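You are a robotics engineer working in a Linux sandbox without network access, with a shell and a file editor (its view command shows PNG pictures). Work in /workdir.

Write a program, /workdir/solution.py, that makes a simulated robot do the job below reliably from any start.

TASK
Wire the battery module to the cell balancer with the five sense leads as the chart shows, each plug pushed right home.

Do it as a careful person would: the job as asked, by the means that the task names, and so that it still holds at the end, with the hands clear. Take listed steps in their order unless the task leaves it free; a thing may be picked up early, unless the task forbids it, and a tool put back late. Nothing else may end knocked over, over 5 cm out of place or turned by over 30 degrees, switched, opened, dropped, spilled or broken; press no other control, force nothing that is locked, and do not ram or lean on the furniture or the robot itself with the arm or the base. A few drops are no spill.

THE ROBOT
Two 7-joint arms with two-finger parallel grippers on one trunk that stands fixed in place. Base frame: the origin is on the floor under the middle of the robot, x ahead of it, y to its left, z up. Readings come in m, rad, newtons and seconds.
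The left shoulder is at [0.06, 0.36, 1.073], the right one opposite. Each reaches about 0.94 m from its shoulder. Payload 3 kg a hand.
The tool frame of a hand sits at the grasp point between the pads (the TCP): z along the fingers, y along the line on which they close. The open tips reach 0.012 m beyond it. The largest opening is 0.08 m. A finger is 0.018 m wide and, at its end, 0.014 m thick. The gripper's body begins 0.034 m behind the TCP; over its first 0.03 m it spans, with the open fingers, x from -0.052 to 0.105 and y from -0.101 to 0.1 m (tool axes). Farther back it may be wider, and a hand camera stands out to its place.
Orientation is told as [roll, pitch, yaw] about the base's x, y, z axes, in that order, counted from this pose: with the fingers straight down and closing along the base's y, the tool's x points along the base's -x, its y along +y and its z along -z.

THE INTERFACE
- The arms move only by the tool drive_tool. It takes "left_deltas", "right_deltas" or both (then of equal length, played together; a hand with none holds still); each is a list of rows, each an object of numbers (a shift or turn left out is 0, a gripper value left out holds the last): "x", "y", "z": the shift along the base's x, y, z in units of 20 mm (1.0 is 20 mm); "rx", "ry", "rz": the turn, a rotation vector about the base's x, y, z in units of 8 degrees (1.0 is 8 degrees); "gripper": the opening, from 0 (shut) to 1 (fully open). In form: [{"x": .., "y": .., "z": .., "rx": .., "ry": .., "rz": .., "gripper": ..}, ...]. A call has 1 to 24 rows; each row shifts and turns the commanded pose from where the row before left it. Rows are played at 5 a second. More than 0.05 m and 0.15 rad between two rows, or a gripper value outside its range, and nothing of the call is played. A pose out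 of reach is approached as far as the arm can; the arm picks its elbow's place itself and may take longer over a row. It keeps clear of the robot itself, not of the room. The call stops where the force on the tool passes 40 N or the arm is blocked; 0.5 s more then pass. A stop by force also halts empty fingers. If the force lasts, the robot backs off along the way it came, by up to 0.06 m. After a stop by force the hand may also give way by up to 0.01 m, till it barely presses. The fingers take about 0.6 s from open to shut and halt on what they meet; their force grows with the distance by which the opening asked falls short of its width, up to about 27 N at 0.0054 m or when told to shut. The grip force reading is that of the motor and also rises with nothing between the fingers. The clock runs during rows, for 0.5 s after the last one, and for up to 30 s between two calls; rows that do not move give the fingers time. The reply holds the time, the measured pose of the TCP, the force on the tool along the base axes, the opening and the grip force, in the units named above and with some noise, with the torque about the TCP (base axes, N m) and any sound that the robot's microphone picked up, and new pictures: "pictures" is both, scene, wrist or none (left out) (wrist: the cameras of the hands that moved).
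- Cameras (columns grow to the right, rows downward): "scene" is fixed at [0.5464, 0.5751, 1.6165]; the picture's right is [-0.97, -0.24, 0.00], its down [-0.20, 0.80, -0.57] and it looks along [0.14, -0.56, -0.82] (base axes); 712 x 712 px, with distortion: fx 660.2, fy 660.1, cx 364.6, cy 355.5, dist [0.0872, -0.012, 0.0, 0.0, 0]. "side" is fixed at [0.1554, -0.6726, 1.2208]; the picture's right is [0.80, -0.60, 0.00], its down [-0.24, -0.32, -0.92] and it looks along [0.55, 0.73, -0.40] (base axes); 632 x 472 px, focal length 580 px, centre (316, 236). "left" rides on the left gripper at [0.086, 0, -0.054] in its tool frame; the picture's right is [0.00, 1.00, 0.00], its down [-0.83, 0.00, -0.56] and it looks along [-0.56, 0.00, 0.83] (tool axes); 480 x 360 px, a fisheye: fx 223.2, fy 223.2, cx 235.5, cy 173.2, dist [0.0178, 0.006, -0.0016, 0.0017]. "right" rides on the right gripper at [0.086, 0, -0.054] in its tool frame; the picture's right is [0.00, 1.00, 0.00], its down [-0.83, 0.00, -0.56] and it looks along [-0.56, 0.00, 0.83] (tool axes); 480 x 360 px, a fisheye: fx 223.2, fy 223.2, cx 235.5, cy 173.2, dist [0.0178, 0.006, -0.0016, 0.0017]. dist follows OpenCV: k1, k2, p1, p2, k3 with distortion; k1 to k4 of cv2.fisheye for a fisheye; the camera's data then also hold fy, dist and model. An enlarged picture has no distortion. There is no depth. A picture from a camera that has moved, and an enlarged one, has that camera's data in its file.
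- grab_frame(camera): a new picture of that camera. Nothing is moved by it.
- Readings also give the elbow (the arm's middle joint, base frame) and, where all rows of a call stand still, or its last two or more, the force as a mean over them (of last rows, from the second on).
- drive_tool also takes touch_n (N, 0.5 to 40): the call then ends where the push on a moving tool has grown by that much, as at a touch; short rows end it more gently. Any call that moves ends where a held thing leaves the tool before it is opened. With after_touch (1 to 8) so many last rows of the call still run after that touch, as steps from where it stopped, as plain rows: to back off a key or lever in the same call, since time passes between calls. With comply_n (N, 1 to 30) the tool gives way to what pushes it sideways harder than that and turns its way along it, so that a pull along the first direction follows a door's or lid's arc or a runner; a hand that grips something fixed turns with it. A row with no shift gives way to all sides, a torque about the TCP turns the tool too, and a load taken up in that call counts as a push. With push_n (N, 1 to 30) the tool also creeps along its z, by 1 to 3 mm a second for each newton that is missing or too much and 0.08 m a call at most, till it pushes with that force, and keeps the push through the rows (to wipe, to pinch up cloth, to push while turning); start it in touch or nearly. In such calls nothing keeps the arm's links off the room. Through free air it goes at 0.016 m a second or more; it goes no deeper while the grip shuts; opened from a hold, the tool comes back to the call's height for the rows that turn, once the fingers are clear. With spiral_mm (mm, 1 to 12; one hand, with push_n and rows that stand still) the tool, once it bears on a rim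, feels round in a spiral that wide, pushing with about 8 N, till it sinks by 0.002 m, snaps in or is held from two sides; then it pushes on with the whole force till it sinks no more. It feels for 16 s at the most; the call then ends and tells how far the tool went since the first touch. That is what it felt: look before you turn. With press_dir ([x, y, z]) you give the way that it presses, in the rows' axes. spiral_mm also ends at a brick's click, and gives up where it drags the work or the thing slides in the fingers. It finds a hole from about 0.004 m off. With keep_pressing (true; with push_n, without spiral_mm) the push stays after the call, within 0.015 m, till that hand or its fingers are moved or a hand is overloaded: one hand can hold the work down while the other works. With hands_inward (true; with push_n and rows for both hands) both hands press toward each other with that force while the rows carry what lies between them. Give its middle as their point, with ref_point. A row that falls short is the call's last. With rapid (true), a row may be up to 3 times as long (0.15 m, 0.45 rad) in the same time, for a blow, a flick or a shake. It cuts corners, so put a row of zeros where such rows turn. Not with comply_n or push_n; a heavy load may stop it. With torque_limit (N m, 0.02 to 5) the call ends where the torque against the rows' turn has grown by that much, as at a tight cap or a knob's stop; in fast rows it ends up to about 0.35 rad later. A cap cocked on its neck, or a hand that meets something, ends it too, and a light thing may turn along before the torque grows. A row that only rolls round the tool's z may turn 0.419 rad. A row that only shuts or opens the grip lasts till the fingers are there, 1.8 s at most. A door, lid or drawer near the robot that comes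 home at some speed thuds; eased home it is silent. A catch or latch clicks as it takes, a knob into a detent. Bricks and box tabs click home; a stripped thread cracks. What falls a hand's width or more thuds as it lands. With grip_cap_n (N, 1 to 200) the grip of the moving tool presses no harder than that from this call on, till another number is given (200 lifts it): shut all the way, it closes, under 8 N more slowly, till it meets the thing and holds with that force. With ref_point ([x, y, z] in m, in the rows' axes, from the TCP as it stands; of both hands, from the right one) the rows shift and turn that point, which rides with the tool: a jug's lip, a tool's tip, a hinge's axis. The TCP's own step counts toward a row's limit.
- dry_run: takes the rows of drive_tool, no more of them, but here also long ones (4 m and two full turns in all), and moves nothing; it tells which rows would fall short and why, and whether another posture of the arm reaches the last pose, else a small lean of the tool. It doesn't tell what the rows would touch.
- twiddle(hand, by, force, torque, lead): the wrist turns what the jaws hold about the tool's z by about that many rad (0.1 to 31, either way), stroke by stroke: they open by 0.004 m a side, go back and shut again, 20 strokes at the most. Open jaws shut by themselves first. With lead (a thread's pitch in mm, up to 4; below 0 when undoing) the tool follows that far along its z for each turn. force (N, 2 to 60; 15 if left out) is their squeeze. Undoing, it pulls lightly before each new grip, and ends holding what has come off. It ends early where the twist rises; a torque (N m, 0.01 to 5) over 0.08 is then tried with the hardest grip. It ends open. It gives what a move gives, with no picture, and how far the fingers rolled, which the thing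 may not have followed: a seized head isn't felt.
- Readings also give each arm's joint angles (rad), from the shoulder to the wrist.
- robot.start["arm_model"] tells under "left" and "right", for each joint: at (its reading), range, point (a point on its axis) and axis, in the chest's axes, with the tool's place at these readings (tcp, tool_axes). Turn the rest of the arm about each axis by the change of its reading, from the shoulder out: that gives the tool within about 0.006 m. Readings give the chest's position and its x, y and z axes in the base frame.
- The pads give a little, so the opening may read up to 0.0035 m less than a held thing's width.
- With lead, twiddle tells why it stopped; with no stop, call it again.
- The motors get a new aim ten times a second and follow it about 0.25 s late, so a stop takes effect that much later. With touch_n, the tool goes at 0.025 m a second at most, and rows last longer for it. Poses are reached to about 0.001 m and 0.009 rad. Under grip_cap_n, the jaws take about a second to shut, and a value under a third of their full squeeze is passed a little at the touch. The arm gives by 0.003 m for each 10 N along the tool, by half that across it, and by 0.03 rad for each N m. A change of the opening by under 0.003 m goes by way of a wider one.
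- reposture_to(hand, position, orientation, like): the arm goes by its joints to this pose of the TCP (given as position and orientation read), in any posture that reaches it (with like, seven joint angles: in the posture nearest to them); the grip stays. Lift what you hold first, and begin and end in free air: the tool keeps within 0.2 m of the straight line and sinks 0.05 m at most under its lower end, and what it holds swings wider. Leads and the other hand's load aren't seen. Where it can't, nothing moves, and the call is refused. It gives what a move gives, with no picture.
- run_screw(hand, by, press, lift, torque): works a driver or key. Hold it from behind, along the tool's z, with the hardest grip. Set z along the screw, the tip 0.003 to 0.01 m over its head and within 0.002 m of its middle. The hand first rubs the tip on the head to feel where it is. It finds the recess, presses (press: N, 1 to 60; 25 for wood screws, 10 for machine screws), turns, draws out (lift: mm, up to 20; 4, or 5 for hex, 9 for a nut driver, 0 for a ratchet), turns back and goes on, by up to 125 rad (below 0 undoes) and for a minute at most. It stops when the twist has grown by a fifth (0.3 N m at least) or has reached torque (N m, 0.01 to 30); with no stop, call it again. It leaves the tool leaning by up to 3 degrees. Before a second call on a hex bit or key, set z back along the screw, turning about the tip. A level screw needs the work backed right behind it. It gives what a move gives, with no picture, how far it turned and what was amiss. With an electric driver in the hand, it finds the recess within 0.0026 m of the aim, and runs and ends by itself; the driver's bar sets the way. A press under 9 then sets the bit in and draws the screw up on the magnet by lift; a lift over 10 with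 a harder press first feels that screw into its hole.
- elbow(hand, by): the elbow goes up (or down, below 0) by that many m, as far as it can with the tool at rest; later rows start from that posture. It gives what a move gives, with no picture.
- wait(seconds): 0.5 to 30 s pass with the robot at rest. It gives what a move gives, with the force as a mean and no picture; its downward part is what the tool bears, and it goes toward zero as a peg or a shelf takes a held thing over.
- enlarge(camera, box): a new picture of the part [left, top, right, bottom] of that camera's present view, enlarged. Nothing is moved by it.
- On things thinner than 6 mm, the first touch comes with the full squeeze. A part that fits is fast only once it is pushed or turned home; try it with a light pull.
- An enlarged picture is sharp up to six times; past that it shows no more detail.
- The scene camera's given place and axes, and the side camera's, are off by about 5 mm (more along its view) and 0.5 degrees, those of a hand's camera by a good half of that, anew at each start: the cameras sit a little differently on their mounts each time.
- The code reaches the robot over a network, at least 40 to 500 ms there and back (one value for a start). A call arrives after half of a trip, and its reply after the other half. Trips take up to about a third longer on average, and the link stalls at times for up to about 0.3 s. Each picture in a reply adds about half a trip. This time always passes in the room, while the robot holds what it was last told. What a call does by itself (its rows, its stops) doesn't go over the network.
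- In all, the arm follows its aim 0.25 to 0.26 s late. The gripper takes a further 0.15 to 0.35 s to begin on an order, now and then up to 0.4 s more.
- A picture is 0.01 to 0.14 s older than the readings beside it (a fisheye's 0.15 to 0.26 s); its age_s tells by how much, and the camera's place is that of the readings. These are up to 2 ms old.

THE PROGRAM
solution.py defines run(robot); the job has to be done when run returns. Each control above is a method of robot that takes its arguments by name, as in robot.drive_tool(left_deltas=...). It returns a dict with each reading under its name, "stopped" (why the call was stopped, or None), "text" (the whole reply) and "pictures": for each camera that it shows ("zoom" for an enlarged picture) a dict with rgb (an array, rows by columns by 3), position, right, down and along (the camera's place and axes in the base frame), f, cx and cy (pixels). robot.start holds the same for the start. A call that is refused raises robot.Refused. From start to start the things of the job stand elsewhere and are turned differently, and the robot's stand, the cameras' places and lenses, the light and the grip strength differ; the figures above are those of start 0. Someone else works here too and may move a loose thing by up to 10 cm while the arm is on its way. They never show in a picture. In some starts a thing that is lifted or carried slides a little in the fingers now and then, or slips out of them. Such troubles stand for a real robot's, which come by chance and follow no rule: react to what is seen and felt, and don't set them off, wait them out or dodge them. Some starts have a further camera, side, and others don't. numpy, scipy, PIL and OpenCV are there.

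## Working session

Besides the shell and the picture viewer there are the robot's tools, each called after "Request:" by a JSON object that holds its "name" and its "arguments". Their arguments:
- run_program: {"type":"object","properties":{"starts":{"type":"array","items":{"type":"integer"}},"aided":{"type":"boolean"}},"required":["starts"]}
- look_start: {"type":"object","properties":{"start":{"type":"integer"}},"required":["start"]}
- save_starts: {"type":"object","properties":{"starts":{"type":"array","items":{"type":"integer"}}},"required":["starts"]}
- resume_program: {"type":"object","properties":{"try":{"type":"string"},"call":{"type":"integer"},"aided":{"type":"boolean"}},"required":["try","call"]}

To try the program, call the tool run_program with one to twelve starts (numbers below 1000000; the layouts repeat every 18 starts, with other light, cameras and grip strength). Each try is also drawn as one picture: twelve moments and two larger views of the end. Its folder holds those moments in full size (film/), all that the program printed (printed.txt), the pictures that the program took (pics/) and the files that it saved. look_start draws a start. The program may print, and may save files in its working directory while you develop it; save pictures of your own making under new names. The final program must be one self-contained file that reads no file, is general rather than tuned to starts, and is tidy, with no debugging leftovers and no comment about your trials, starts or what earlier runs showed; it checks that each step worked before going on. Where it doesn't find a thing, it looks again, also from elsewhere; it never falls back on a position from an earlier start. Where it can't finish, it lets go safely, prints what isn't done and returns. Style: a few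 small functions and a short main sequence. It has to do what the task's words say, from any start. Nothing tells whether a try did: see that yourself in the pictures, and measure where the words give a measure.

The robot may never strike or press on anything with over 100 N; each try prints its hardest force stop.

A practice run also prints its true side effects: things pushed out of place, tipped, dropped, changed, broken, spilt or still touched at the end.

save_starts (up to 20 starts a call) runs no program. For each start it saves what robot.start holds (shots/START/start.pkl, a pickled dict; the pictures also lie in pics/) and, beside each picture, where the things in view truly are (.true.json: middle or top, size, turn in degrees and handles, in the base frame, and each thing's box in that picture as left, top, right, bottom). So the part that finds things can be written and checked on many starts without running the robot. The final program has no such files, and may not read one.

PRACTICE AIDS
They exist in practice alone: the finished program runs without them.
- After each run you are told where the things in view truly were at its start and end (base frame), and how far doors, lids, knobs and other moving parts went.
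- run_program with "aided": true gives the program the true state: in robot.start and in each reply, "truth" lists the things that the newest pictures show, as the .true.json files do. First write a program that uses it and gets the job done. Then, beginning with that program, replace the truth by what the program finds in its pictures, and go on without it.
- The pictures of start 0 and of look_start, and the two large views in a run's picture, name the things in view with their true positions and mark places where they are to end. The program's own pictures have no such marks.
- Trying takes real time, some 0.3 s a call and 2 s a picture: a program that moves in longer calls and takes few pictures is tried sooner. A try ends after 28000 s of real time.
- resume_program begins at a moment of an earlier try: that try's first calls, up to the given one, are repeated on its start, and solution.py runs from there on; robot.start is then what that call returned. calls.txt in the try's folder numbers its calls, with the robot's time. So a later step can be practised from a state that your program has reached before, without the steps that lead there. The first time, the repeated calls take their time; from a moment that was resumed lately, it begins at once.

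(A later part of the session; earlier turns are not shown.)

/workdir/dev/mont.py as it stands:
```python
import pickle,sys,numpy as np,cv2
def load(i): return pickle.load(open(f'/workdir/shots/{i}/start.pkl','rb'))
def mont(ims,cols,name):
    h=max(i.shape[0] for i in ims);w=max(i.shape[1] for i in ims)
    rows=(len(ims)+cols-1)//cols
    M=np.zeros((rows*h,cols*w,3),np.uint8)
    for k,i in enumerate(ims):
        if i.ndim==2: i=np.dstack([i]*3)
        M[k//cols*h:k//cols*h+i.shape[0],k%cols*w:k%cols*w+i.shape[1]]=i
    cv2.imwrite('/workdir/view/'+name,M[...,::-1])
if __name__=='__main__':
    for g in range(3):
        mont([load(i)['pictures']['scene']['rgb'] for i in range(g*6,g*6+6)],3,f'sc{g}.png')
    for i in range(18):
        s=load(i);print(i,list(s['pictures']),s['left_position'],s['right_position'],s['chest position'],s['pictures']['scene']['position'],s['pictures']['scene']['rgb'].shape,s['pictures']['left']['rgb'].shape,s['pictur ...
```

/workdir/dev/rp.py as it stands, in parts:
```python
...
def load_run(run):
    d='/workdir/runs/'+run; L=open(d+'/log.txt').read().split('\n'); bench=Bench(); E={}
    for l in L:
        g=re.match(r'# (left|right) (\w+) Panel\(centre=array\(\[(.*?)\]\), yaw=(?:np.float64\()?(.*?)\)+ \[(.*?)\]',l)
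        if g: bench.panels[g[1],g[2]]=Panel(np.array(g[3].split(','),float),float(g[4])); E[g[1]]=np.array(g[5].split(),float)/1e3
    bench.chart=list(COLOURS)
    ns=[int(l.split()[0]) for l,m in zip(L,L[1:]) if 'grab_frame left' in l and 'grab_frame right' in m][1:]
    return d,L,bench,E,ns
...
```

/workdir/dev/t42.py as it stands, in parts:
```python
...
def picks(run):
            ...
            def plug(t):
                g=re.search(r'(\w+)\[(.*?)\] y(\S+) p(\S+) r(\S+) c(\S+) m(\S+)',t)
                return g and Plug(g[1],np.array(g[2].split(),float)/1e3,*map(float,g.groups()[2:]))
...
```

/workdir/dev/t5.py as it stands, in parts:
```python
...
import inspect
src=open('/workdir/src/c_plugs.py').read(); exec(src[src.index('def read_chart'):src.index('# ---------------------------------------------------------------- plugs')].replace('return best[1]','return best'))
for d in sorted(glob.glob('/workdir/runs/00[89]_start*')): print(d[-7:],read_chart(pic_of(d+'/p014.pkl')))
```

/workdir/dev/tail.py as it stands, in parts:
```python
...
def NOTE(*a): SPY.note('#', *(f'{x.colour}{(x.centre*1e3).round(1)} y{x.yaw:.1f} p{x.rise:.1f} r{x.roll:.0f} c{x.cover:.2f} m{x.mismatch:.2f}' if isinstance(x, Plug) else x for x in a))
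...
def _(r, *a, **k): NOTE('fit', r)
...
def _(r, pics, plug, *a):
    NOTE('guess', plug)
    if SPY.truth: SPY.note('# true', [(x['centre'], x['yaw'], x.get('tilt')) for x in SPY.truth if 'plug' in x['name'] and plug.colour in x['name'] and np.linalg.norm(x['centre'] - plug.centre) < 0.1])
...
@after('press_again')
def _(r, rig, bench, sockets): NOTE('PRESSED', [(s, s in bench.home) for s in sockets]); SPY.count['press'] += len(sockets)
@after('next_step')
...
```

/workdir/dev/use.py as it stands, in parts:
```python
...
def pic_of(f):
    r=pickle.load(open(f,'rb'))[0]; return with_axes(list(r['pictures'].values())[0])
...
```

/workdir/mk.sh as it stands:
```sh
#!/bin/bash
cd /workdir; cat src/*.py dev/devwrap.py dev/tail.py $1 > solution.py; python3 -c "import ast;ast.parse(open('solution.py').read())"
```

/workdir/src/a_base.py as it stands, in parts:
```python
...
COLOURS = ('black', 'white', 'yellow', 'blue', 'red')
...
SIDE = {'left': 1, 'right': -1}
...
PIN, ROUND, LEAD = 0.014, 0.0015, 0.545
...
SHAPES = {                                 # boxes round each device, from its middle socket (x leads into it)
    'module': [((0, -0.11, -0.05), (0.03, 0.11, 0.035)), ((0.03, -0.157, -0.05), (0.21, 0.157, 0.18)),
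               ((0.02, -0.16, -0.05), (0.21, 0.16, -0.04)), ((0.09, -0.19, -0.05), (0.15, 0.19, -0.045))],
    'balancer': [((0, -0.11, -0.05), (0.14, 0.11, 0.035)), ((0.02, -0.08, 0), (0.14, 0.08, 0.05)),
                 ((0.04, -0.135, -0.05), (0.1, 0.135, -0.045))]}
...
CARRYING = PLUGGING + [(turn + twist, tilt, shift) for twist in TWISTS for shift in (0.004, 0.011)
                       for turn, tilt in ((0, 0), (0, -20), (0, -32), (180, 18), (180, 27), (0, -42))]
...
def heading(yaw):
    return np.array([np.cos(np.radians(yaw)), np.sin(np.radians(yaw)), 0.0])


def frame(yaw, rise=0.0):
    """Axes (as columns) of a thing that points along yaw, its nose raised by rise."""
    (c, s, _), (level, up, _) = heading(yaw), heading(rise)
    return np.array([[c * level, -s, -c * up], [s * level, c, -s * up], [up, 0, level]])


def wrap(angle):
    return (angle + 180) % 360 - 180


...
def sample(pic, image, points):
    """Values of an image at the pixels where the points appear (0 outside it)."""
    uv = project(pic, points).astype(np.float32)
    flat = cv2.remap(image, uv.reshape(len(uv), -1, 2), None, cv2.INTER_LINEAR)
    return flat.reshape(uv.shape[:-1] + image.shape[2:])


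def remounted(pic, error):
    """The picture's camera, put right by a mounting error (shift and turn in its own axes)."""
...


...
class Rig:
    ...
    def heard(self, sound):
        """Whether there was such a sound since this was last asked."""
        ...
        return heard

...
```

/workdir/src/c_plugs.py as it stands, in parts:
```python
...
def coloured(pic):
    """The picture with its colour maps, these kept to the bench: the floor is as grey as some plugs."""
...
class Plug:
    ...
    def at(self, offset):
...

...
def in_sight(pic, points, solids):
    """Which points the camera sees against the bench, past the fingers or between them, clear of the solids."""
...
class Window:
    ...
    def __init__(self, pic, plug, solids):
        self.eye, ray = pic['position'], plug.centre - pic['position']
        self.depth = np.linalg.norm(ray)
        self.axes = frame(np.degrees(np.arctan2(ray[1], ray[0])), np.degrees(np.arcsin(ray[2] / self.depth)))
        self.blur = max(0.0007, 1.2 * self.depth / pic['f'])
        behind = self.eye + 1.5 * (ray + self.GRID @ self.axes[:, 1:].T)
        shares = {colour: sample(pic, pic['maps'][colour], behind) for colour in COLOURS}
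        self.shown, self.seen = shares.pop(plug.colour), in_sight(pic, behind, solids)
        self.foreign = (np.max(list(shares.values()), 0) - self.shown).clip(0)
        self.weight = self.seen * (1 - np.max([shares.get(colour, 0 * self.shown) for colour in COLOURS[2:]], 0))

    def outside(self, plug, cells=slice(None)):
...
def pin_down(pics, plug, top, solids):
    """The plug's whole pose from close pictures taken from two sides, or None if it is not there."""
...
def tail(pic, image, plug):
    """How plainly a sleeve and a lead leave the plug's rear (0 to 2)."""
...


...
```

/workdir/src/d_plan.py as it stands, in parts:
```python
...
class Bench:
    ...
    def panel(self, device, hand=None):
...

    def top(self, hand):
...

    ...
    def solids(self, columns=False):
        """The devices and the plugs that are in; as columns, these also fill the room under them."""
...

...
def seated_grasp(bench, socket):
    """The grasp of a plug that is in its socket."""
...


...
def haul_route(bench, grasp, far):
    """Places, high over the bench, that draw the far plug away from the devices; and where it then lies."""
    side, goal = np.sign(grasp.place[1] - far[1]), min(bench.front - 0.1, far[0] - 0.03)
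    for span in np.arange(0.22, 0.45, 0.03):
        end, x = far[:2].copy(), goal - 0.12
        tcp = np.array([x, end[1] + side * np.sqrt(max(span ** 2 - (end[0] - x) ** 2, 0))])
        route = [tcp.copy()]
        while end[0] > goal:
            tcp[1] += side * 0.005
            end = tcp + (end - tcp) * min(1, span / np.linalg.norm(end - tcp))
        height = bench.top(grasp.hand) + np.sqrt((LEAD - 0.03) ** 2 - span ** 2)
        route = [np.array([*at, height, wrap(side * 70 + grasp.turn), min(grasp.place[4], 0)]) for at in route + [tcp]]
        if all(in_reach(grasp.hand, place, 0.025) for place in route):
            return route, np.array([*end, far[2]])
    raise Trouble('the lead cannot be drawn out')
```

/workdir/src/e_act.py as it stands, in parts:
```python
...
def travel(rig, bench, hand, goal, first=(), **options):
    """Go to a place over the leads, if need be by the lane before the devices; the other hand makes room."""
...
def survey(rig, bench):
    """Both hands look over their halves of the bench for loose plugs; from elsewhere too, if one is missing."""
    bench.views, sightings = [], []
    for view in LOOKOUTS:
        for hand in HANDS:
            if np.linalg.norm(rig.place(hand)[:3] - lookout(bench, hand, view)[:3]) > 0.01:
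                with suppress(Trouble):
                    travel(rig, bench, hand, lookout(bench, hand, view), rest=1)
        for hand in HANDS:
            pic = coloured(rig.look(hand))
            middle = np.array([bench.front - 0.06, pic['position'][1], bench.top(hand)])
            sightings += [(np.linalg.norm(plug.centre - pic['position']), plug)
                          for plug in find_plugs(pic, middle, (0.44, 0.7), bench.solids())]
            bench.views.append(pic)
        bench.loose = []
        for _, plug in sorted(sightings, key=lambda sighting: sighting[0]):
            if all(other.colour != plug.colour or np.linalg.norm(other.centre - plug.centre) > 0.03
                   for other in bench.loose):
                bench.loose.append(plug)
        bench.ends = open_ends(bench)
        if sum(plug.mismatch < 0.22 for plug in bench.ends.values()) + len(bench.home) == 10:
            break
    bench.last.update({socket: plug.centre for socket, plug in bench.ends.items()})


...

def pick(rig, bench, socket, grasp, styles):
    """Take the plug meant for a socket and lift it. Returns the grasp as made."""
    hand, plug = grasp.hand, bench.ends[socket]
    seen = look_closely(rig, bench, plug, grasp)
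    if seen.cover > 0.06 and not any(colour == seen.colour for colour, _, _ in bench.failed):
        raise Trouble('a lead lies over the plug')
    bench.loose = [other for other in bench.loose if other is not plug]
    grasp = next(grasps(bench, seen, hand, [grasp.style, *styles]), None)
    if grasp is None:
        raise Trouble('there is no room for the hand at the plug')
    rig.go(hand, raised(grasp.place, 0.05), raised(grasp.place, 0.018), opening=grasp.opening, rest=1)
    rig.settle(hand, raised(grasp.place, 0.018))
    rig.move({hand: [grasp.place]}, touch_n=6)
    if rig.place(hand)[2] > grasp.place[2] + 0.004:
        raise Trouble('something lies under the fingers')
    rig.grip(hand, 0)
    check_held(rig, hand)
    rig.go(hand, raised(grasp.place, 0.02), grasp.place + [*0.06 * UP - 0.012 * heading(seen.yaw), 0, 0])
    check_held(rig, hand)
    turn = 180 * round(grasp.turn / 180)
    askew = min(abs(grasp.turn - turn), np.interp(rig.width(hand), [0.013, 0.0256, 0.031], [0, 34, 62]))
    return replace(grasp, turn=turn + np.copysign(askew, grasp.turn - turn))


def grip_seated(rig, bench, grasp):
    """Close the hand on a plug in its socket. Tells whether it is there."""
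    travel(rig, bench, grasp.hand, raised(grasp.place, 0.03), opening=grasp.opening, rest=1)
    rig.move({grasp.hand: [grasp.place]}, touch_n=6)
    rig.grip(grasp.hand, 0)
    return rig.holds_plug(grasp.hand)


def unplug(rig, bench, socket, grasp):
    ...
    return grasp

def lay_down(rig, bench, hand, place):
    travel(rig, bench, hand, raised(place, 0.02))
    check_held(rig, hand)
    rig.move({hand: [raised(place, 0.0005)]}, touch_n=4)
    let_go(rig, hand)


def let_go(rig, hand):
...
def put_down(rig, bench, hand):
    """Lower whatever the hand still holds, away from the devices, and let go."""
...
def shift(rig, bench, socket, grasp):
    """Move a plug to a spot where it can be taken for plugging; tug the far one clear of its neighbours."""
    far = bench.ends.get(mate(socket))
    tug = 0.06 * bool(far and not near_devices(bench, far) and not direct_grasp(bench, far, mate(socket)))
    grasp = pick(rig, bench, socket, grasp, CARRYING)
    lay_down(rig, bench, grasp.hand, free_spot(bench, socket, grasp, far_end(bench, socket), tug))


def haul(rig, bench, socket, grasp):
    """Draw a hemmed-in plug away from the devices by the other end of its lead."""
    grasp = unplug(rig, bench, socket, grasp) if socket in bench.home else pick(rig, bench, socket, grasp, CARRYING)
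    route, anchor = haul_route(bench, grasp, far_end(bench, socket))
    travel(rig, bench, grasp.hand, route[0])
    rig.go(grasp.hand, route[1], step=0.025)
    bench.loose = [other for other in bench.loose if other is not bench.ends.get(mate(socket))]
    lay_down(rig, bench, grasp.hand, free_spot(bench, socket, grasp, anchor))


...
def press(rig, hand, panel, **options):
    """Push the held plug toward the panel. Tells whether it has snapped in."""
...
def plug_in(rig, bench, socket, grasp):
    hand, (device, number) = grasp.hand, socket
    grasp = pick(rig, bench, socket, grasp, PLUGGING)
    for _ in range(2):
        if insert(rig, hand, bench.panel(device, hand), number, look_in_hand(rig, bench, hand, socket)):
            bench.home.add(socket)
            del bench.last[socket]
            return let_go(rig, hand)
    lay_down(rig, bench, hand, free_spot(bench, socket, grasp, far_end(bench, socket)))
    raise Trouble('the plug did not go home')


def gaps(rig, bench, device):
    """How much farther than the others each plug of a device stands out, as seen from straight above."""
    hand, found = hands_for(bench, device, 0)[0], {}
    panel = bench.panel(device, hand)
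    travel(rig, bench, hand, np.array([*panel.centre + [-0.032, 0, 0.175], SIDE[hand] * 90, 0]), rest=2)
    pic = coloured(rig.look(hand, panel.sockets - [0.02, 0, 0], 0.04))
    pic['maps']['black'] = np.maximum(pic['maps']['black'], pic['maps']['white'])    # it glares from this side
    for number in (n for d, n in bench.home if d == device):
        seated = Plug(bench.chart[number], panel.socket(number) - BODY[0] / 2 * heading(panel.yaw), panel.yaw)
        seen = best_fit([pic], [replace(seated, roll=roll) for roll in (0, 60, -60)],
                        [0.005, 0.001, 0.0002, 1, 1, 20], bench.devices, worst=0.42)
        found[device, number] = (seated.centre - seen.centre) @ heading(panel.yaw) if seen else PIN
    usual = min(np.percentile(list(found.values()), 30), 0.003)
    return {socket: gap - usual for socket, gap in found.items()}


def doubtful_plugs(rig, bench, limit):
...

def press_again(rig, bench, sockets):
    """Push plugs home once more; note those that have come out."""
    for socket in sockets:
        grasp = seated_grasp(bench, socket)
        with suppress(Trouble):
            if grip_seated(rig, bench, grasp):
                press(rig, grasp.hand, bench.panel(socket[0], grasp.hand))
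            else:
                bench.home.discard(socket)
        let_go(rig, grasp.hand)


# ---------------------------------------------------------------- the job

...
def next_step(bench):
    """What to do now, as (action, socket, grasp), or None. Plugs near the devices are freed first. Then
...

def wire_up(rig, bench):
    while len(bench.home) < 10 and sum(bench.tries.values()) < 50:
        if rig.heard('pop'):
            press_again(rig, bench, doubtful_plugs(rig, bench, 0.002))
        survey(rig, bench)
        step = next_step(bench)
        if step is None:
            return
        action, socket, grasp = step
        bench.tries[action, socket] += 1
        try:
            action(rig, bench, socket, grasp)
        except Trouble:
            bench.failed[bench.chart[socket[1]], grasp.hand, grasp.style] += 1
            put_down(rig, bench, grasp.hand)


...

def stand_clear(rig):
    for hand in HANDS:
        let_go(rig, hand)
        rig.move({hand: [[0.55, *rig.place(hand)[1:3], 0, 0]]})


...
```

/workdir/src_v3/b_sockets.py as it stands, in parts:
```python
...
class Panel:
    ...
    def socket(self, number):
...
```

```bash
cd /workdir && cat dev/rp.py dev/use.py; nproc; free -g; df -h . | tail -1; ls runs/019_start91 | head -8; grep -c "no longer" runs/01[4-9]*/log.txt | grep -v ':0'
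```

```text
"""replay of a run's surveys"""
from use import *
import re,ast
def load_run(run):
    d='/workdir/runs/'+run; L=open(d+'/log.txt').read().split('\n'); bench=Bench(); E={}
    for l in L:
        g=re.match(r'# (left|right) (\w+) Panel\(centre=array\(\[(.*?)\]\), yaw=(?:np.float64\()?(.*?)\)+ \[(.*?)\]',l)
        if g: bench.panels[g[1],g[2]]=Panel(np.array(g[3].split(','),float),float(g[4])); E[g[1]]=np.array(g[5].split(),float)/1e3
    bench.chart=list(COLOURS)
    ns=[int(l.split()[0]) for l,m in zip(L,L[1:]) if 'grab_frame left' in l and 'grab_frame right' in m][1:]
    return d,L,bench,E,ns
def survey_at(d,bench,E,n):
    rs=[pickle.load(open(f'{d}/p{k:03d}.pkl','rb'))[0] for k in (n,n+1)]
    T={}
    for r in rs:
        for t in r.get('truth') or []:
            if 'plug' in t['name']: T[t['name'].split()[0],tuple(t['centre'])]=t
    bench.home={(dv,k) for dv in SHAPES for k in range(5) if any(np.linalg.norm(np.array(c)-bench.panel(dv).socket(k))<0.022 for _,c in T)}
    return [remounted(with_axes(r['pictures'][h]),E[h]) for r,h in zip(rs,HANDS)],T
def one(run):
    d,L,bench,E,ns=load_run(run); out=[]
    for n in ns:
        pics,T=survey_at(d,bench,E,n); seen=set(); line=[]
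        for h,pic in zip(HANDS,pics):
            pic=coloured(pic)
            for p in find_plugs(pic,np.array([bench.front-0.06,pic['position'][1],bench.top(h)]),(0.44,0.7),bench.solids()):
                dd,k=min(((np.linalg.norm(np.array(k[1])[:2]-p.centre[:2]),k) for k in T if k[0]==p.colour),default=(1,None))
                if dd>0.02: line.append(f'FALSE {h[0]} {p.colour} {p.centre[:2]} m{p.mismatch:.2f}')
                else:
                    seen.add(k); out.append(p.mismatch)
        line+=[f'MISS {k[0]} {k[1]}' for k in T if k not in seen and k[1][2]<0.775 and not any(k2[0]==k[0] and np.linalg.norm(np.subtract(k2[1],k[1]))<0.004 for k2 in seen)]
        if line: print(run,n,' | '.join(line),flush=True)
    print(run,len(ns),'surveys; true mismatch',np.percentile(out,[50,90,97,100]),flush=True)
if __name__=='__main__':
    from multiprocessing import Pool
    cv2.setNumThreads(1)
    Pool(2).map(one,sys.argv[1:],1)
import sys,glob,json,pickle,time,os
sys.path.insert(0,'/workdir/dev')
from mont import mont
for f in sorted(glob.glob('/workdir/src/*.py')): exec(compile(open(f).read(),f,'exec'))
np.set_printoptions(precision=3,suppress=True,linewidth=200)
def pic_of(f):
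    r=pickle.load(open(f,'rb'))[0]; return with_axes(list(r['pictures'].values())[0])
def truth(n):
    T={}
    for f in glob.glob(f'/workdir/shots/{n%18}/pics/*.true.json'):
        for t in json.load(open(f))['things']:
            if 'plug' in t['name']: T[(t['name'].split()[0],tuple(t['centre']))]=t
    return T
def NOTE(*a): print(*(f'{x.colour}{(x.centre*1e3).round(1)} y{x.yaw:.1f} p{x.rise:.1f} r{x.roll:.0f} c{x.cover:.2f} m{x.mismatch:.2f}' if isinstance(x, Plug) else x for x in a))
2
               total        used        free      shared  buff/cache   available
Mem:               3           0           2           0           0           3
Swap:              0           0           0
/dev/vda        252G  6.0G   76G   8% /
calls.txt
film
film.png
log.txt
p002.pkl
p003.pkl
p005.pkl
p006.pkl
runs/014_start74/log.txt:1
runs/015_start96/log.txt:1
runs/017_start91/log.txt:3
runs/017_start95/log.txt:3
runs/019_start110/log.txt:8
runs/019_start91/log.txt:2
```

```bash
cd /workdir && cp -r src src_v4 && python3 - <<'E'
import re
p='src/c_plugs.py'; s=open(p).read()
old='''        shares = {colour: sample(pic, pic['maps'][colour], behind) for colour in COLOURS}
        self.shown, self.seen = shares.pop(plug.colour), in_sight(pic, behind, solids)
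        self.foreign = (np.max(list(shares.values()), 0) - self.shown).clip(0)
        self.weight = self.seen * (1 - np.max([shares.get(colour, 0 * self.shown) for colour in COLOURS[2:]], 0))
'''
new='''        shares = np.array([sample(pic, pic['maps'][colour], behind) for colour in COLOURS])
        self.shown = shares[COLOURS.index(plug.colour)]
        self.foreign = shares.max(0) - self.shown
        self.weight = in_sight(pic, behind, solids) * (1 - (shares[1:].max(0) - self.shown).clip(0))
'''
assert old in s
open(p,'w').write(s.replace(old,new))
E
grep -n "\.seen" src/*.py
cat > dev/t43.py <<'E'
"""pin_down over all logged picks, against the truth"""
from t42 import *
import use
def one(run):
    out=[]; d,L,bench,E,ns=load_run(run)
    for d,ns,hand,e,guess,seen,F,tr,home in picks(run):
        rs=[pickle.load(open(f'{d}/p{n:03d}.pkl','rb'))[0] for n in ns]
        T=[t for r in rs for t in r.get('truth') or [] if 'plug' in t['name']]
        bench.home={(dv,k) for dv in SHAPES for k in range(5) if any(np.linalg.norm(np.array(t['centre'])-bench.panel(dv).socket(k))<0.022 for t in T)}
        T=[t for t in T if guess.colour in t['name']]
        pics=[coloured(remounted(pic_of(f'{d}/p{n:03d}.pkl'),e)) for n in ns]
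        p=pin_down(pics,guess,bench.top(hand),bench.solids())
        t=min(T,key=lambda t:np.linalg.norm(t['centre']-guess.centre),default=None)
        err=None if p is None or t is None else np.r_[(np.array(t['centre'])-p.at([0.002,0,0]))@frame(p.yaw)*1e3, wrap(2*(t['yaw']-p.yaw))/2]
        out.append((run,ns[0],guess.colour,p and (p.mismatch,p.cover),err,t and np.linalg.norm(t['centre']-guess.centre)))
    return out
if __name__=='__main__':
    from multiprocessing import Pool
    cv2.setNumThreads(1)
    res=sum(Pool(2).map(one,sys.argv[2:],1),[])
    pickle.dump(res,open(sys.argv[1],'wb')); print(len(res))
E
cd dev && R=$(cd ../runs; ls -d 014_start7[2-6] 015_start9* 017_* 019_*) && time python3 t43.py /tmp/new.pkl $R && cd .. && cp src/c_plugs.py /tmp/c_new.py && cp src_v4/c_plugs.py src/ && cd dev && python3 t43.py /tmp/old.pkl $R; cp /tmp/c_new.py /workdir/src/c_plugs.py
```

```text
403
403
real	4m4.350s
user	7m46.469s
sys	0m1.365s
```

```bash
cd /workdir && python3 - <<'E'
import pickle,numpy as np
np.set_printoptions(precision=1,suppress=True,linewidth=200)
o=pickle.load(open('/tmp/old.pkl','rb')); n=pickle.load(open('/tmp/new.pkl','rb'))
for name,r in ('old',o),('new',n):
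    e=np.array([x[4] for x in r if x[4] is not None]); print(name,len(e),np.percentile(abs(e),[50,90,97,99],axis=0).T.tolist())
for a,b in zip(o,n):
    if (a[4] is None)!=(b[4] is None) or a[4] is None or abs(a[4]-b[4])[:3].max()>1 or abs(a[4][3]-b[4][3])>3:
        print(a[:3],a[3] and np.round(a[3],2)*100,b[3] and np.round(b[3],2)*100,a[4],b[4],a[5] and round(a[5]*1e3))
E
```

```text
old 385 [[0.6221395707659801, 1.6355771649798858, 2.3281451315719957, 3.040741604693134], [0.618697601670106, 1.6013227287084628, 2.298331174051594, 2.7831360735230226], [0.7239264569436354, 2.0380942827462167, 3.3172882164936164, 4.18771874467809], [89.5876652754551, 89.93565102476269, 89.97876020571782, 89.98998086738955]]
new 401 [[0.619025944210971, 1.6666407997648274, 2.497108497628412, 5.01506445042025], [0.6474879983150659, 1.620552715263077, 2.31353609652237, 2.7510317986644415], [0.7173923678440719, 2.036988552358232, 3.447010414774798, 4.648117398162621], [89.60092546557121, 89.93565712668749, 89.97733064976126, 89.99155413747245]]
('014_start74', 60, 'yellow') [11.  0.] [10.  0.] [ 0.4  0.5 -0.9 89.8] [  0.4   0.5  -0.8 -89.5] 3
('014_start74', 260, 'red') None None None None 2
('014_start76', 20, 'red') [11.  0.] [9. 0.] [  0.6  -0.3  -1.2 -89.7] [ 0.6 -0.2 -1.  89.9] 4
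('014_start76', 97, 'yellow') [11.  0.] [10.  0.] [  0.1  -0.7  -1.3 -89.4] [ 0.  -0.7 -1.3 89.7] 3
('014_start76', 226, 'yellow') [15.  1.] [12.  1.] [  0.8   0.2   0.4 -89.9] [ 0.6  0.1  0.4 90. ] 5
('015_start92', 44, 'yellow') [11.  0.] [10.  0.] [-0.5 -0.2 -1.4 89.8] [ -0.5  -0.2  -1.3 -89.9] 3
('015_start92', 272, 'blue') [10.  0.] [10.  0.] [ 1.9 -0.2 -1.5 90. ] [  1.9  -0.2  -1.6 -90. ] 4
('015_start94', 160, 'red') [12.  0.] [12.  0.] [ 0.3 -0.   0.5 89.9] [  0.3   0.    0.4 -90. ] 3
('015_start94', 230, 'blue') [10.  0.] [10.  0.] [ 0.6 -0.7  1.  90. ] [  0.6  -0.7   0.9 -90. ] 3
('015_start96', 169, 'red') None [28. 10.] None [ -3.5  -1.7   5.4 -88.5] 4
('015_start98', 44, 'red') [11.  0.] [10.  0.] [  0.5   1.1  -0.8 -89. ] [ 0.6  1.2 -0.7 89.8] 4
('017_start100', 20, 'yellow') [11.  0.] [11.  0.] [ 2.7 -0.4  0.2 89.1] [  2.7  -0.3   0.1 -89.7] 4
('017_start100', 265, 'black') [26. 11.] [13. 11.] [ 1.1 -0.7 -1.5 89.2] [  0.5  -0.3   0.  -89.4] 4
('017_start100', 301, 'black') [20.  0.] [19.  0.] [-0.1 -0.5 -0.  89.6] [ -0.   -0.3  -0.4 -89.7] 3
('017_start103', 55, 'red') [12.  0.] [12.  0.] [ -0.4  -0.3   0.3 -90. ] [-0.4 -0.3 -0.1 89.9] 3
('017_start105', 20, 'red') [11.  0.] [10.  0.] [ -0.6   0.4  -0.9 -89.9] [-0.6  0.4 -0.9 89.7] 3
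('017_start91', 132, 'yellow') None None None None 3
('017_start91', 278, 'yellow') None [22. 13.] None [-0.2 -0.9 -6.5 88.8] 3
('017_start91', 315, 'yellow') None [17. 12.] None [-0.7 -0.5 -1.7 89.9] 3
('017_start91', 420, 'black') [15.  0.] [15.  0.] [ -0.5  -1.    0.2 -90. ] [-0.4 -1.1  0.1 90. ] 2
('017_start95', 280, 'black') None [27. 20.] None [ -6.8  -1.1   1.6 -90. ] 6
('017_start95', 291, 'black') None [29. 18.] None [-7.8 -1.2  1.1 89.8] 6
('017_start95', 302, 'black') None [25. 18.] None [ -6.3  -1.1  -0.5 -89.6] 6
('017_start95', 313, 'black') [30. 10.] [26.  3.] [-14.9   2.5  -0.2  81. ] [-7.7  1.3  1.5 88.9] 6
('017_start99', 36, 'yellow') [10.  0.] [10.  0.] [ -0.6   1.4   0.2 -89.8] [-0.6  1.4  0.2 89.8] 2
('017_start99', 246, 'blue') [10.  0.] [10.  0.] [-0.6  0.5  0.4 90. ] [ -0.6   0.5   0.4 -90. ] 3
('019_start100', 20, 'yellow') [11.  0.] [10.  0.] [ 2.5 -0.8  0.  88.7] [  2.5  -0.6  -0.1 -89.7] 3
('019_start110', 360, 'yellow') None [17.  6.] None [-1.2  0.4  0.4 76.8] 4
('019_start110', 369, 'yellow') None [22. 25.] None [-0.9  0.7 -0.2 76.8] 4
('019_start110', 378, 'yellow') None [25. 28.] None [-0.1  0.8 -0.6 74.8] 4
('019_start110', 387, 'yellow') None [18.  5.] None [-1.9  0.2  1.  76.2] 4
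('019_start110', 396, 'yellow') None [22. 26.] None [-1.2  0.6 -0.3 76.6] 4
('019_start110', 405, 'yellow') None [25. 28.] None [-0.2  0.7 -0.5 74.7] 3
('019_start110', 414, 'yellow') None [17.  9.] None [-1.   0.7 -0.6 76.8] 4
('019_start110', 423, 'yellow') None [22. 25.] None [-0.9  0.6 -0.1 76.6] 4
('019_start110', 643, 'red') [11.  0.] [11.  0.] [-0.2 -0.4 -0.9 89.9] [ -0.3  -0.4  -0.9 -90. ] 4
('019_start91', 514, 'yellow') None [16. 12.] None [-0.6 -2.3 -1.6 75.1] 3
('019_start91', 523, 'yellow') [28.  0.] [14.  3.] [ 0.4 -0.3 -3.2 73.1] [-1.1 -2.6 -1.1 74.8] 2
('019_start91', 577, 'yellow') None [17. 16.] None [ -0.8  -2.2  -0.3 -78.6] 4
('019_start91', 595, 'yellow') [25.  2.] [15.  9.] [ -0.1  -2.1   1.2 -73.2] [ -0.4  -2.7   0.1 -77.9] 4
```

```bash
cd /workdir/dev && R="017_start100 017_start101 017_start103 017_start105 017_start91 017_start95 017_start93 017_start97" && time python3 rp.py $R > /tmp/rp_new.txt; cd .. && cp src_v4/c_plugs.py src/ && cd dev && python3 rp.py $R > /tmp/rp_old.txt; cp /tmp/c_new.py /workdir/src/c_plugs.py; for f in old new; do echo $f $(grep -o FALSE /tmp/rp_$f.txt | wc -l) $(grep -o MISS /tmp/rp_$f.txt | wc -l); done; diff <(sort /tmp/rp_old.txt | sed 's/ m0\.[0-9]*//g') <(sort /tmp/rp_new.txt| sed 's/ m0\.[0-9]*//g') | cut -c1-220 | head -70
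```

```text
Still running in the background as job /tmp/bash_jobs.1000/f14f28ed46e2 (pid 7616).
real	6m11.898s
user	11m45.538s
sys	0m9.786s
```

```bash
cd /workdir && python3 - <<'E'
import pickle,numpy as np
res=pickle.load(open('/tmp/cross.pkl','rb'))
print(len(res))
for r in res:
    c=max(r[3],key=r[3].get)
    if r[4]>0.04 or r[5]>0.04 or r[6]>12 or r[7]: print(r[0][1:3],r[0][9:],r[1][0],r[2],'<',c,int(r[3][c]),'cov',r[4],r[5],'F',round(r[6]),'home',r[8],*r[7])
E
```

```text
428
15 84 100 yellow < black 92 cov 0.0 0.0 F 1 home 2 the plug is not in the fingers
15 84 213 black < yellow 1056 cov 0.08 0.06 F 1 home 7 a lead lies over the plug
15 84 255 yellow < blue 774 cov 0.2 0.05 F 2 home 8
15 84 273 black < red 1746 cov 0.18 0.23 F 2 home 9
15 85 281 blue < black 239 cov 0.0 0.0 F 2 home 6 the plug is not in the fingers
15 86 107 yellow < black 85 cov 0.0 0.0 F 1 home 2 the plug is not in the fingers
15 86 250 yellow < red 893 cov 0.1 0.05 F 5 home 9
15 87 20 red < yellow 822 cov 0.0 0.0 F 1 home 0 the plug is not in the fingers
15 87 48 yellow < white 14 cov 0.0 0.0 F 2 home 0 the plug is not in the fingers
15 87 85 black < white 3196 cov 0.13 0.02 F 2 home 0 a lead lies over the plug
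15 87 111 yellow < white 8163 cov 0.0 0.0 F 1 home 0 the plug is not in the fingers
15 87 140 red < black 71 cov 0.0 0.0 F 5 home 0 the plug is not in the fingers MISS MISS MISS
15 87 313 yellow < black 3 cov 0.0 0.0 F 8 home 6 MISS
15 87 353 black < white 0 cov 0.0 0.0 F 9 home 8 the plug did not go home MISS MISS MISS MISS
15 87 411 black < white 0 cov 0.0 0.0 F 1 home 9 the plug is not in the fingers
15 87 423 black < white 4 cov 0.0 0.0 F 1 home 9 the plug is not in the fingers
15 87 435 black < white 0 cov 0.0 0.0 F 2 home 9 the plug did not go home MISS MISS
15 89 92 yellow < red 7 cov 0.0 0.0 F 1 home 0 MISS
15 89 113 red < blue 148 cov 0.0 0.0 F 2 home 1 MISS
15 89 202 blue < black 0 cov 0.0 0.0 F 1 home 6 MISS
15 89 226 black < blue 3 cov 0.04 0.0 F 2 home 7 MISS
15 89 268 red < black 0 cov 0.0 0.0 F 2 home 9 MISS
15 92 156 yellow < black 1546 cov 0.0 0.0 F 3 home 3 MISS
15 92 272 blue < black 0 cov 0.0 0.0 F 1 home 8 MISS
15 94 179 black < yellow 1 cov 0.0 0.03 F 5 home 3 MISS MISS
15 94 257 white < red 666 cov 0.12 0.18 F 1 home 6 a lead lies over the plug
15 94 347 white < red 344 cov 0.08 0.17 F 2 home 9 MISS
15 96 169 red < black 6393 cov 0.15 0.01 F 1 home 4 the plug is no longer where it
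15 98 153 yellow < blue 1308 cov 0.08 0.0 F 1 home 2 a lead lies over the plug
15 98 163 yellow < blue 1494 cov 0.09 0.0 F 1 home 2
17 100 195 red < black 632 cov 0.04 0.01 F 16 home 5 the left hand did not reach it
17 100 247 white < yellow 90 cov 0.04 0.0 F 1 home 7 something lies under the finge
17 100 265 black < white 1295 cov 0.11 0.0 F 1 home 7 a lead lies over the plug
17 100 279 yellow < black 28 cov 0.0 0.0 F 1 home 7 there is no room for the hand 
17 100 289 white < yellow 249 cov 0.0 0.0 F 1 home 7 the plug is not in the fingers
17 100 301 black < white 744 cov 0.0 0.0 F 9 home 7 the plug did not go home MISS MISS
17 100 412 white < black 1313 cov 0.0 0.0 F 15 home 10 the left hand did not reach it
17 105 195 yellow < black 0 cov 0.0 0.0 F 2 home 5 MISS
17 105 219 black < yellow 217 cov 0.0 0.02 F 1 home 6 the plug did not go home MISS MISS
17 105 309 black < red 35 cov 0.0 0.0 F 2 home 9 the plug did not go home MISS MISS
17 112 168 white < blue 1411 cov 0.11 0.04 F 1 home 3 a lead lies over the plug
17 112 177 white < blue 1382 cov 0.11 0.03 F 1 home 3
17 112 374 black < white 131 cov 0.0 0.0 F 8 home 9 the plug is not in the fingers
17 91 132 yellow < black 525 cov -1 0.0 F 1 home 1 the plug is no longer where it
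17 91 278 yellow < white 2271 cov -1 0.06 F 1 home 6 the plug is no longer where it
17 91 297 black < yellow 3238 cov 0.38 0.45 F 1 home 6 a lead lies over the plug
17 91 315 yellow < white 2651 cov -1 0.07 F 1 home 6 the plug is no longer where it
17 91 330 black < white 2136 cov 0.37 0.45 F 1 home 6 the plug is not in the fingers
17 91 354 red < blue 1034 cov 0.13 0.26 F 1 home 6 a lead lies over the plug
17 91 394 black < yellow 1588 cov 0.25 0.0 F 10 home 6 POP
17 91 477 red < yellow 331 cov 0.07 0.09 F 1 home 9
17 95 280 black < white 858 cov -1 0.3 F 1 home 9 the plug is no longer where it
17 95 291 black < white 3013 cov -1 0.25 F 1 home 9 the plug is no longer where it
17 95 302 black < white 3438 cov -1 0.31 F 2 home 9 the plug is no longer where it
17 95 313 black < yellow 392 cov 0.11 0.27 F 1 home 9
17 97 118 yellow < black 0 cov 0.0 0.0 F 2 home 3 MISS
17 97 221 black < blue 311 cov 0.04 0.0 F 1 home 7 the plug is not in the fingers
17 99 126 yellow < white 99 cov 0.0 0.0 F 2 home 2 the plug is not in the fingers
19 100 370 yellow < black 2284 cov 0.1 0.09 F 1 home 11 a lead lies over the plug
19 100 379 yellow < black 2615 cov 0.09 0.09 F 30 home 11 the right hand did not reach i
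19 110 360 yellow < white 806 cov -1 0.0 F 1 home 11 the plug is no longer where it
19 110 369 yellow < white 898 cov -1 0.0 F 1 home 11 the plug is no longer where it
19 110 378 yellow < white 1151 cov -1 0.0 F 1 home 11 the plug is no longer where it
19 110 387 yellow < white 778 cov -1 0.0 F 2 home 11 the plug is no longer where it
19 110 396 yellow < white 932 cov -1 0.0 F 1 home 11 the plug is no longer where it
19 110 405 yellow < white 1144 cov -1 0.0 F 0 home 11 the plug is no longer where it
19 110 414 yellow < white 829 cov -1 0.0 F 1 home 11 the plug is no longer where it
19 110 423 yellow < white 934 cov -1 0.0 F 1 home 11 the plug is no longer where it
19 110 562 white < red 1076 cov 0.06 0.1 F 1 home 14 a lead lies over the plug
19 110 571 white < red 1050 cov 0.23 0.09 F 15 home 14 the left hand did not reach it the left hand did not reach it
19 110 586 white < black 0 cov 0.0 0.0 F 15 home 14 POP
19 91 207 black < yellow 1722 cov 0.16 0.01 F 2 home 6 a lead lies over the plug
19 91 218 black < yellow 1694 cov 0.15 0.01 F 1 home 6
19 91 295 black < red 1113 cov 0.17 0.24 F 5 home 9
19 91 514 yellow < white 1197 cov -1 0.0 F 1 home 13 the plug is no longer where it
19 91 523 yellow < white 1445 cov 0.0 0.0 F 15 home 13 the right hand did not reach i POP MISS MISS
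19 91 577 yellow < white 1172 cov -1 0.01 F 1 home 13 the plug is no longer where it
19 91 595 yellow < white 2049 cov 0.02 0.01 F 13 home 13 MISS
19 91 625 white < black 0 cov 0.0 0.0 F 13 home 14 the plug did not go home MISS MISS
```

```bash
cat /tmp/bash_jobs.1000/f14f28ed46e2/stdout; cd /workdir; diff src/c_plugs.py /tmp/c_new.py && echo same
```

```text
old 36 56
new 29 49
1d0
< 017_start100 168 FALSE l yellow [0.589 0.073]
3d1
< 017_start100 211 FALSE r yellow [0.615 0.118]
5c3
< 017_start100 244 FALSE l yellow [0.614 0.132] | FALSE r white [0.66  0.281] | MISS white (0.66, 0.251, 0.768)
---
> 017_start100 244 FALSE l yellow [0.614 0.133] | FALSE r white [0.66  0.281] | FALSE r yellow [ 0.706 -0.006] | MISS white (0.66, 0.251, 0.768)
10c8
< 017_start100 28 surveys; true mismatch [0.147 0.188 0.22  0.242]
---
> 017_start100 28 surveys; true mismatch [0.146 0.183 0.221 0.244]
13c11
< 017_start103 15 surveys; true mismatch [0.137 0.164 0.175 0.194]
---
> 017_start103 15 surveys; true mismatch [0.135 0.164 0.175 0.197]
15c13
< 017_start105 20 surveys; true mismatch [0.136 0.175 0.196 0.231]
---
> 017_start105 20 surveys; true mismatch [0.136 0.176 0.201 0.236]
17d14
< 017_start105 37 FALSE r red [ 0.728 -0.034]
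21c18
< 017_start91 125 FALSE l yellow [0.65  0.329] | MISS red (0.649, 0.328, 0.747)
---
> 017_start91 125 FALSE l yellow [0.65  0.334] | MISS red (0.649, 0.328, 0.747)
23c20
< 017_start91 139 FALSE r yellow [0.651 0.323] | MISS red (0.649, 0.328, 0.747)
---
> 017_start91 139 FALSE r yellow [0.651 0.324] | MISS red (0.649, 0.328, 0.747)
27c24
< 017_start91 188 FALSE l yellow [0.65 0.33] | FALSE r yellow [0.649 0.308] | MISS red (0.65, 0.329, 0.747)
---
> 017_start91 188 FALSE l yellow [0.649 0.332] | FALSE r yellow [0.649 0.308]
29,30c26
< 017_start91 213 FALSE r yellow [0.651 0.313] | MISS red (0.65, 0.329, 0.747)
< 017_start91 217 FALSE l yellow [0.65  0.332] | FALSE l yellow [0.637 0.261] | MISS red (0.65, 0.329, 0.747)
---
> 017_start91 213 FALSE r yellow [0.651 0.314] | MISS red (0.65, 0.329, 0.747)
33c29
< 017_start91 244 FALSE l yellow [0.637 0.261] | FALSE r yellow [0.651 0.344]
---
> 017_start91 244 FALSE r yellow [0.651 0.344]
36c32
< 017_start91 271 FALSE r yellow [0.651 0.345] | MISS yellow (0.649, 0.422, 0.748)
---
> 017_start91 271 FALSE r yellow [0.651 0.345] | MISS black (0.653, 0.032, 0.747)
39c35
< 017_start91 289 FALSE l yellow [0.649 0.325] | MISS yellow (0.649, 0.422, 0.748) | MISS red (0.65, 0.329, 0.747)
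---
> 017_start91 289 FALSE r yellow [0.651 0.345]
42d37
< 017_start91 308 FALSE r yellow [0.651 0.344] | MISS yellow (0.649, 0.422, 0.748)
45,47c40,42
< 017_start91 326 FALSE r yellow [0.651 0.345] | MISS yellow (0.649, 0.422, 0.748)
< 017_start91 347 FALSE r yellow [0.648 0.395] | FALSE r white [0.606 0.214] | MISS yellow (0.649, 0.418, 0.748)
< 017_start91 365 FALSE r yellow [0.649 0.394] | FALSE r yellow [0.644 0.343] | FALSE r white [0.606 0.214] | MISS black (0.654, 0.029, 0.747) | MISS yellow (0.649, 0.418, 0.748)
---
> 017_start91 326 FALSE r yellow [0.651 0.345]
> 017_start91 347 FALSE r yellow [0.648 0.396] | FALSE r white [0.606 0.214] | MISS black (0.654, 0.029, 0.747)
> 017_start91 365 FALSE r yellow [0.649 0.393] | MISS black (0.654, 0.029, 0.747)
53c48
< 017_start91 49 surveys; true mismatch [0.152 0.215 0.246 0.263]
---
> 017_start91 49 surveys; true mismatch [0.153 0.225 0.251 0.266]
55,56c50,51
< 017_start91 97 FALSE l yellow [0.647 0.299]
< 017_start93 13 surveys; true mismatch [0.134 0.178 0.187 0.208]
---
> 017_start91 97 FALSE l yellow [0.647 0.302]
same
```

```bash
cd /workdir && python3 - <<'E'
def sub(p,old,new):
    s=open(p).read(); assert s.count(old)==1,(p,old); open(p,'w').write(s.replace(old,new))
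p='src/e_act.py'
s=open(p).read()
a=s.index('def grip_seated'); b=s.index('def lay_down')
block=s[a:b]; s=s[:a]+s[b:]
s=s.replace('def pick(rig',block+'def pick(rig'); open(p,'w').write(s)
sub(p,'''    """Take the plug meant for a socket and lift it. Returns the grasp as made."""
''','''    """Take the plug meant for a socket and lift it. Returns the grasp as made."""
    if socket in bench.home:
        return unplug(rig, bench, socket, grasp)
''')
sub(p,"grasp = unplug(rig, bench, socket, grasp) if socket in bench.home else pick(rig, bench, socket, grasp, CARRYING)","grasp = pick(rig, bench, socket, grasp, CARRYING)")
sub(p,"            del bench.last[socket]\n","            bench.last.pop(socket, None)\n")
sub(p,'''    travel(rig, bench, hand, np.array([*panel.centre + [-0.032, 0, 0.175], SIDE[hand] * 90, 0]), rest=2)
''','''    with suppress(Trouble):
        travel(rig, bench, hand, np.array([*panel.centre + [-0.032, 0, 0.175], SIDE[hand] * 90, 0]), rest=2)
''')
sub(p,'''        found[device, number] = (seated.centre - seen.centre) @ heading(panel.yaw) if seen else PIN
''','''        gap = (seated.centre - seen.centre) @ heading(panel.yaw) if seen else PIN
        found[device, number] = gap if gap > -0.004 else PIN
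''')
s=open(p).read()
a=s.index('def press_again'); b=s.index('# ---------------------------------------------------------------- the job')
s=s[:a]+'''def press_again(rig, bench, socket, grasp):
    """Push a plug home once more, or note that it has come out."""
    if grip_seated(rig, bench, grasp):
        press(rig, grasp.hand, bench.panel(socket[0], grasp.hand))
    else:
        bench.home.discard(socket)
    let_go(rig, grasp.hand)


'''+s[b:]
a=s.index('def wire_up'); b=s.index('def stand_clear')
s=s[:a]+'''def attempt(rig, bench, action, socket, grasp):
    bench.tries[action, socket] += 1
    try:
        action(rig, bench, socket, grasp)
    except Trouble:
        bench.failed[bench.chart[socket[1]], grasp.hand, grasp.style] += 1
        put_down(rig, bench, grasp.hand)


def wire_up(rig, bench):
    while len(bench.home) < 10 and sum(bench.tries.values()) < 60:
        if rig.heard('pop'):
            for socket in doubtful_plugs(rig, bench, 0.002):
                attempt(rig, bench, press_again, socket, seated_grasp(bench, socket))
        survey(rig, bench)
        step = next_step(bench)
        if step is None:
            return
        attempt(rig, bench, *step)


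def check_and_mend(rig, bench):
    """Look at all plugs and see to those that may not be right home. Returns the sockets still in doubt."""
    doubts = doubtful_plugs(rig, bench, 0.0007)
    for remedy in press_again, plug_in, press_again:
        if not doubts:
            break
        for socket in doubts:
            attempt(rig, bench, remedy, socket, seated_grasp(bench, socket))
        wire_up(rig, bench)
        doubts = doubtful_plugs(rig, bench, 0.0013)
    return doubts


'''+s[b:]
open(p,'w').write(s)
sub('src/d_plan.py',"min(bench.front - 0.1, far[0] - 0.03)","min(bench.front - (0.16 if bench.home else 0.1), far[0] - 0.03)")
sub('dev/tail.py',"def _(r, rig, bench, sockets): NOTE('PRESSED', [(s, s in bench.home) for s in sockets]); SPY.count['press'] += len(sockets)","def _(r, rig, bench, s, g): NOTE('PRESSED', s, s in bench.home); SPY.count['press'] += 1")
E
grep -n "def unplug" -B12 -A10 src/e_act.py
```

```text
111-        raise Trouble('the plug is no longer where it was')
112-    return seen
113-
114-
115-def grip_seated(rig, bench, grasp):
116-    """Close the hand on a plug in its socket. Tells whether it is there."""
117-    travel(rig, bench, grasp.hand, raised(grasp.place, 0.03), opening=grasp.opening, rest=1)
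118-    rig.move({grasp.hand: [grasp.place]}, touch_n=6)
119-    rig.grip(grasp.hand, 0)
120-    return rig.holds_plug(grasp.hand)
121-
122-
123:def unplug(rig, bench, socket, grasp):
124-    if grip_seated(rig, bench, grasp):
125-        rig.go(grasp.hand, grasp.place - [*0.04 * heading(grasp.place[3]), 0, 0], step=0.005)
126-    bench.home.discard(socket)
127-    check_held(rig, grasp.hand)
128-    return grasp
129-
130-
131-def pick(rig, bench, socket, grasp, styles):
132-    """Take the plug meant for a socket and lift it. Returns the grasp as made."""
133-    if socket in bench.home:
```

```bash
cd /workdir && ./mk.sh
```

```text
(no output)
```

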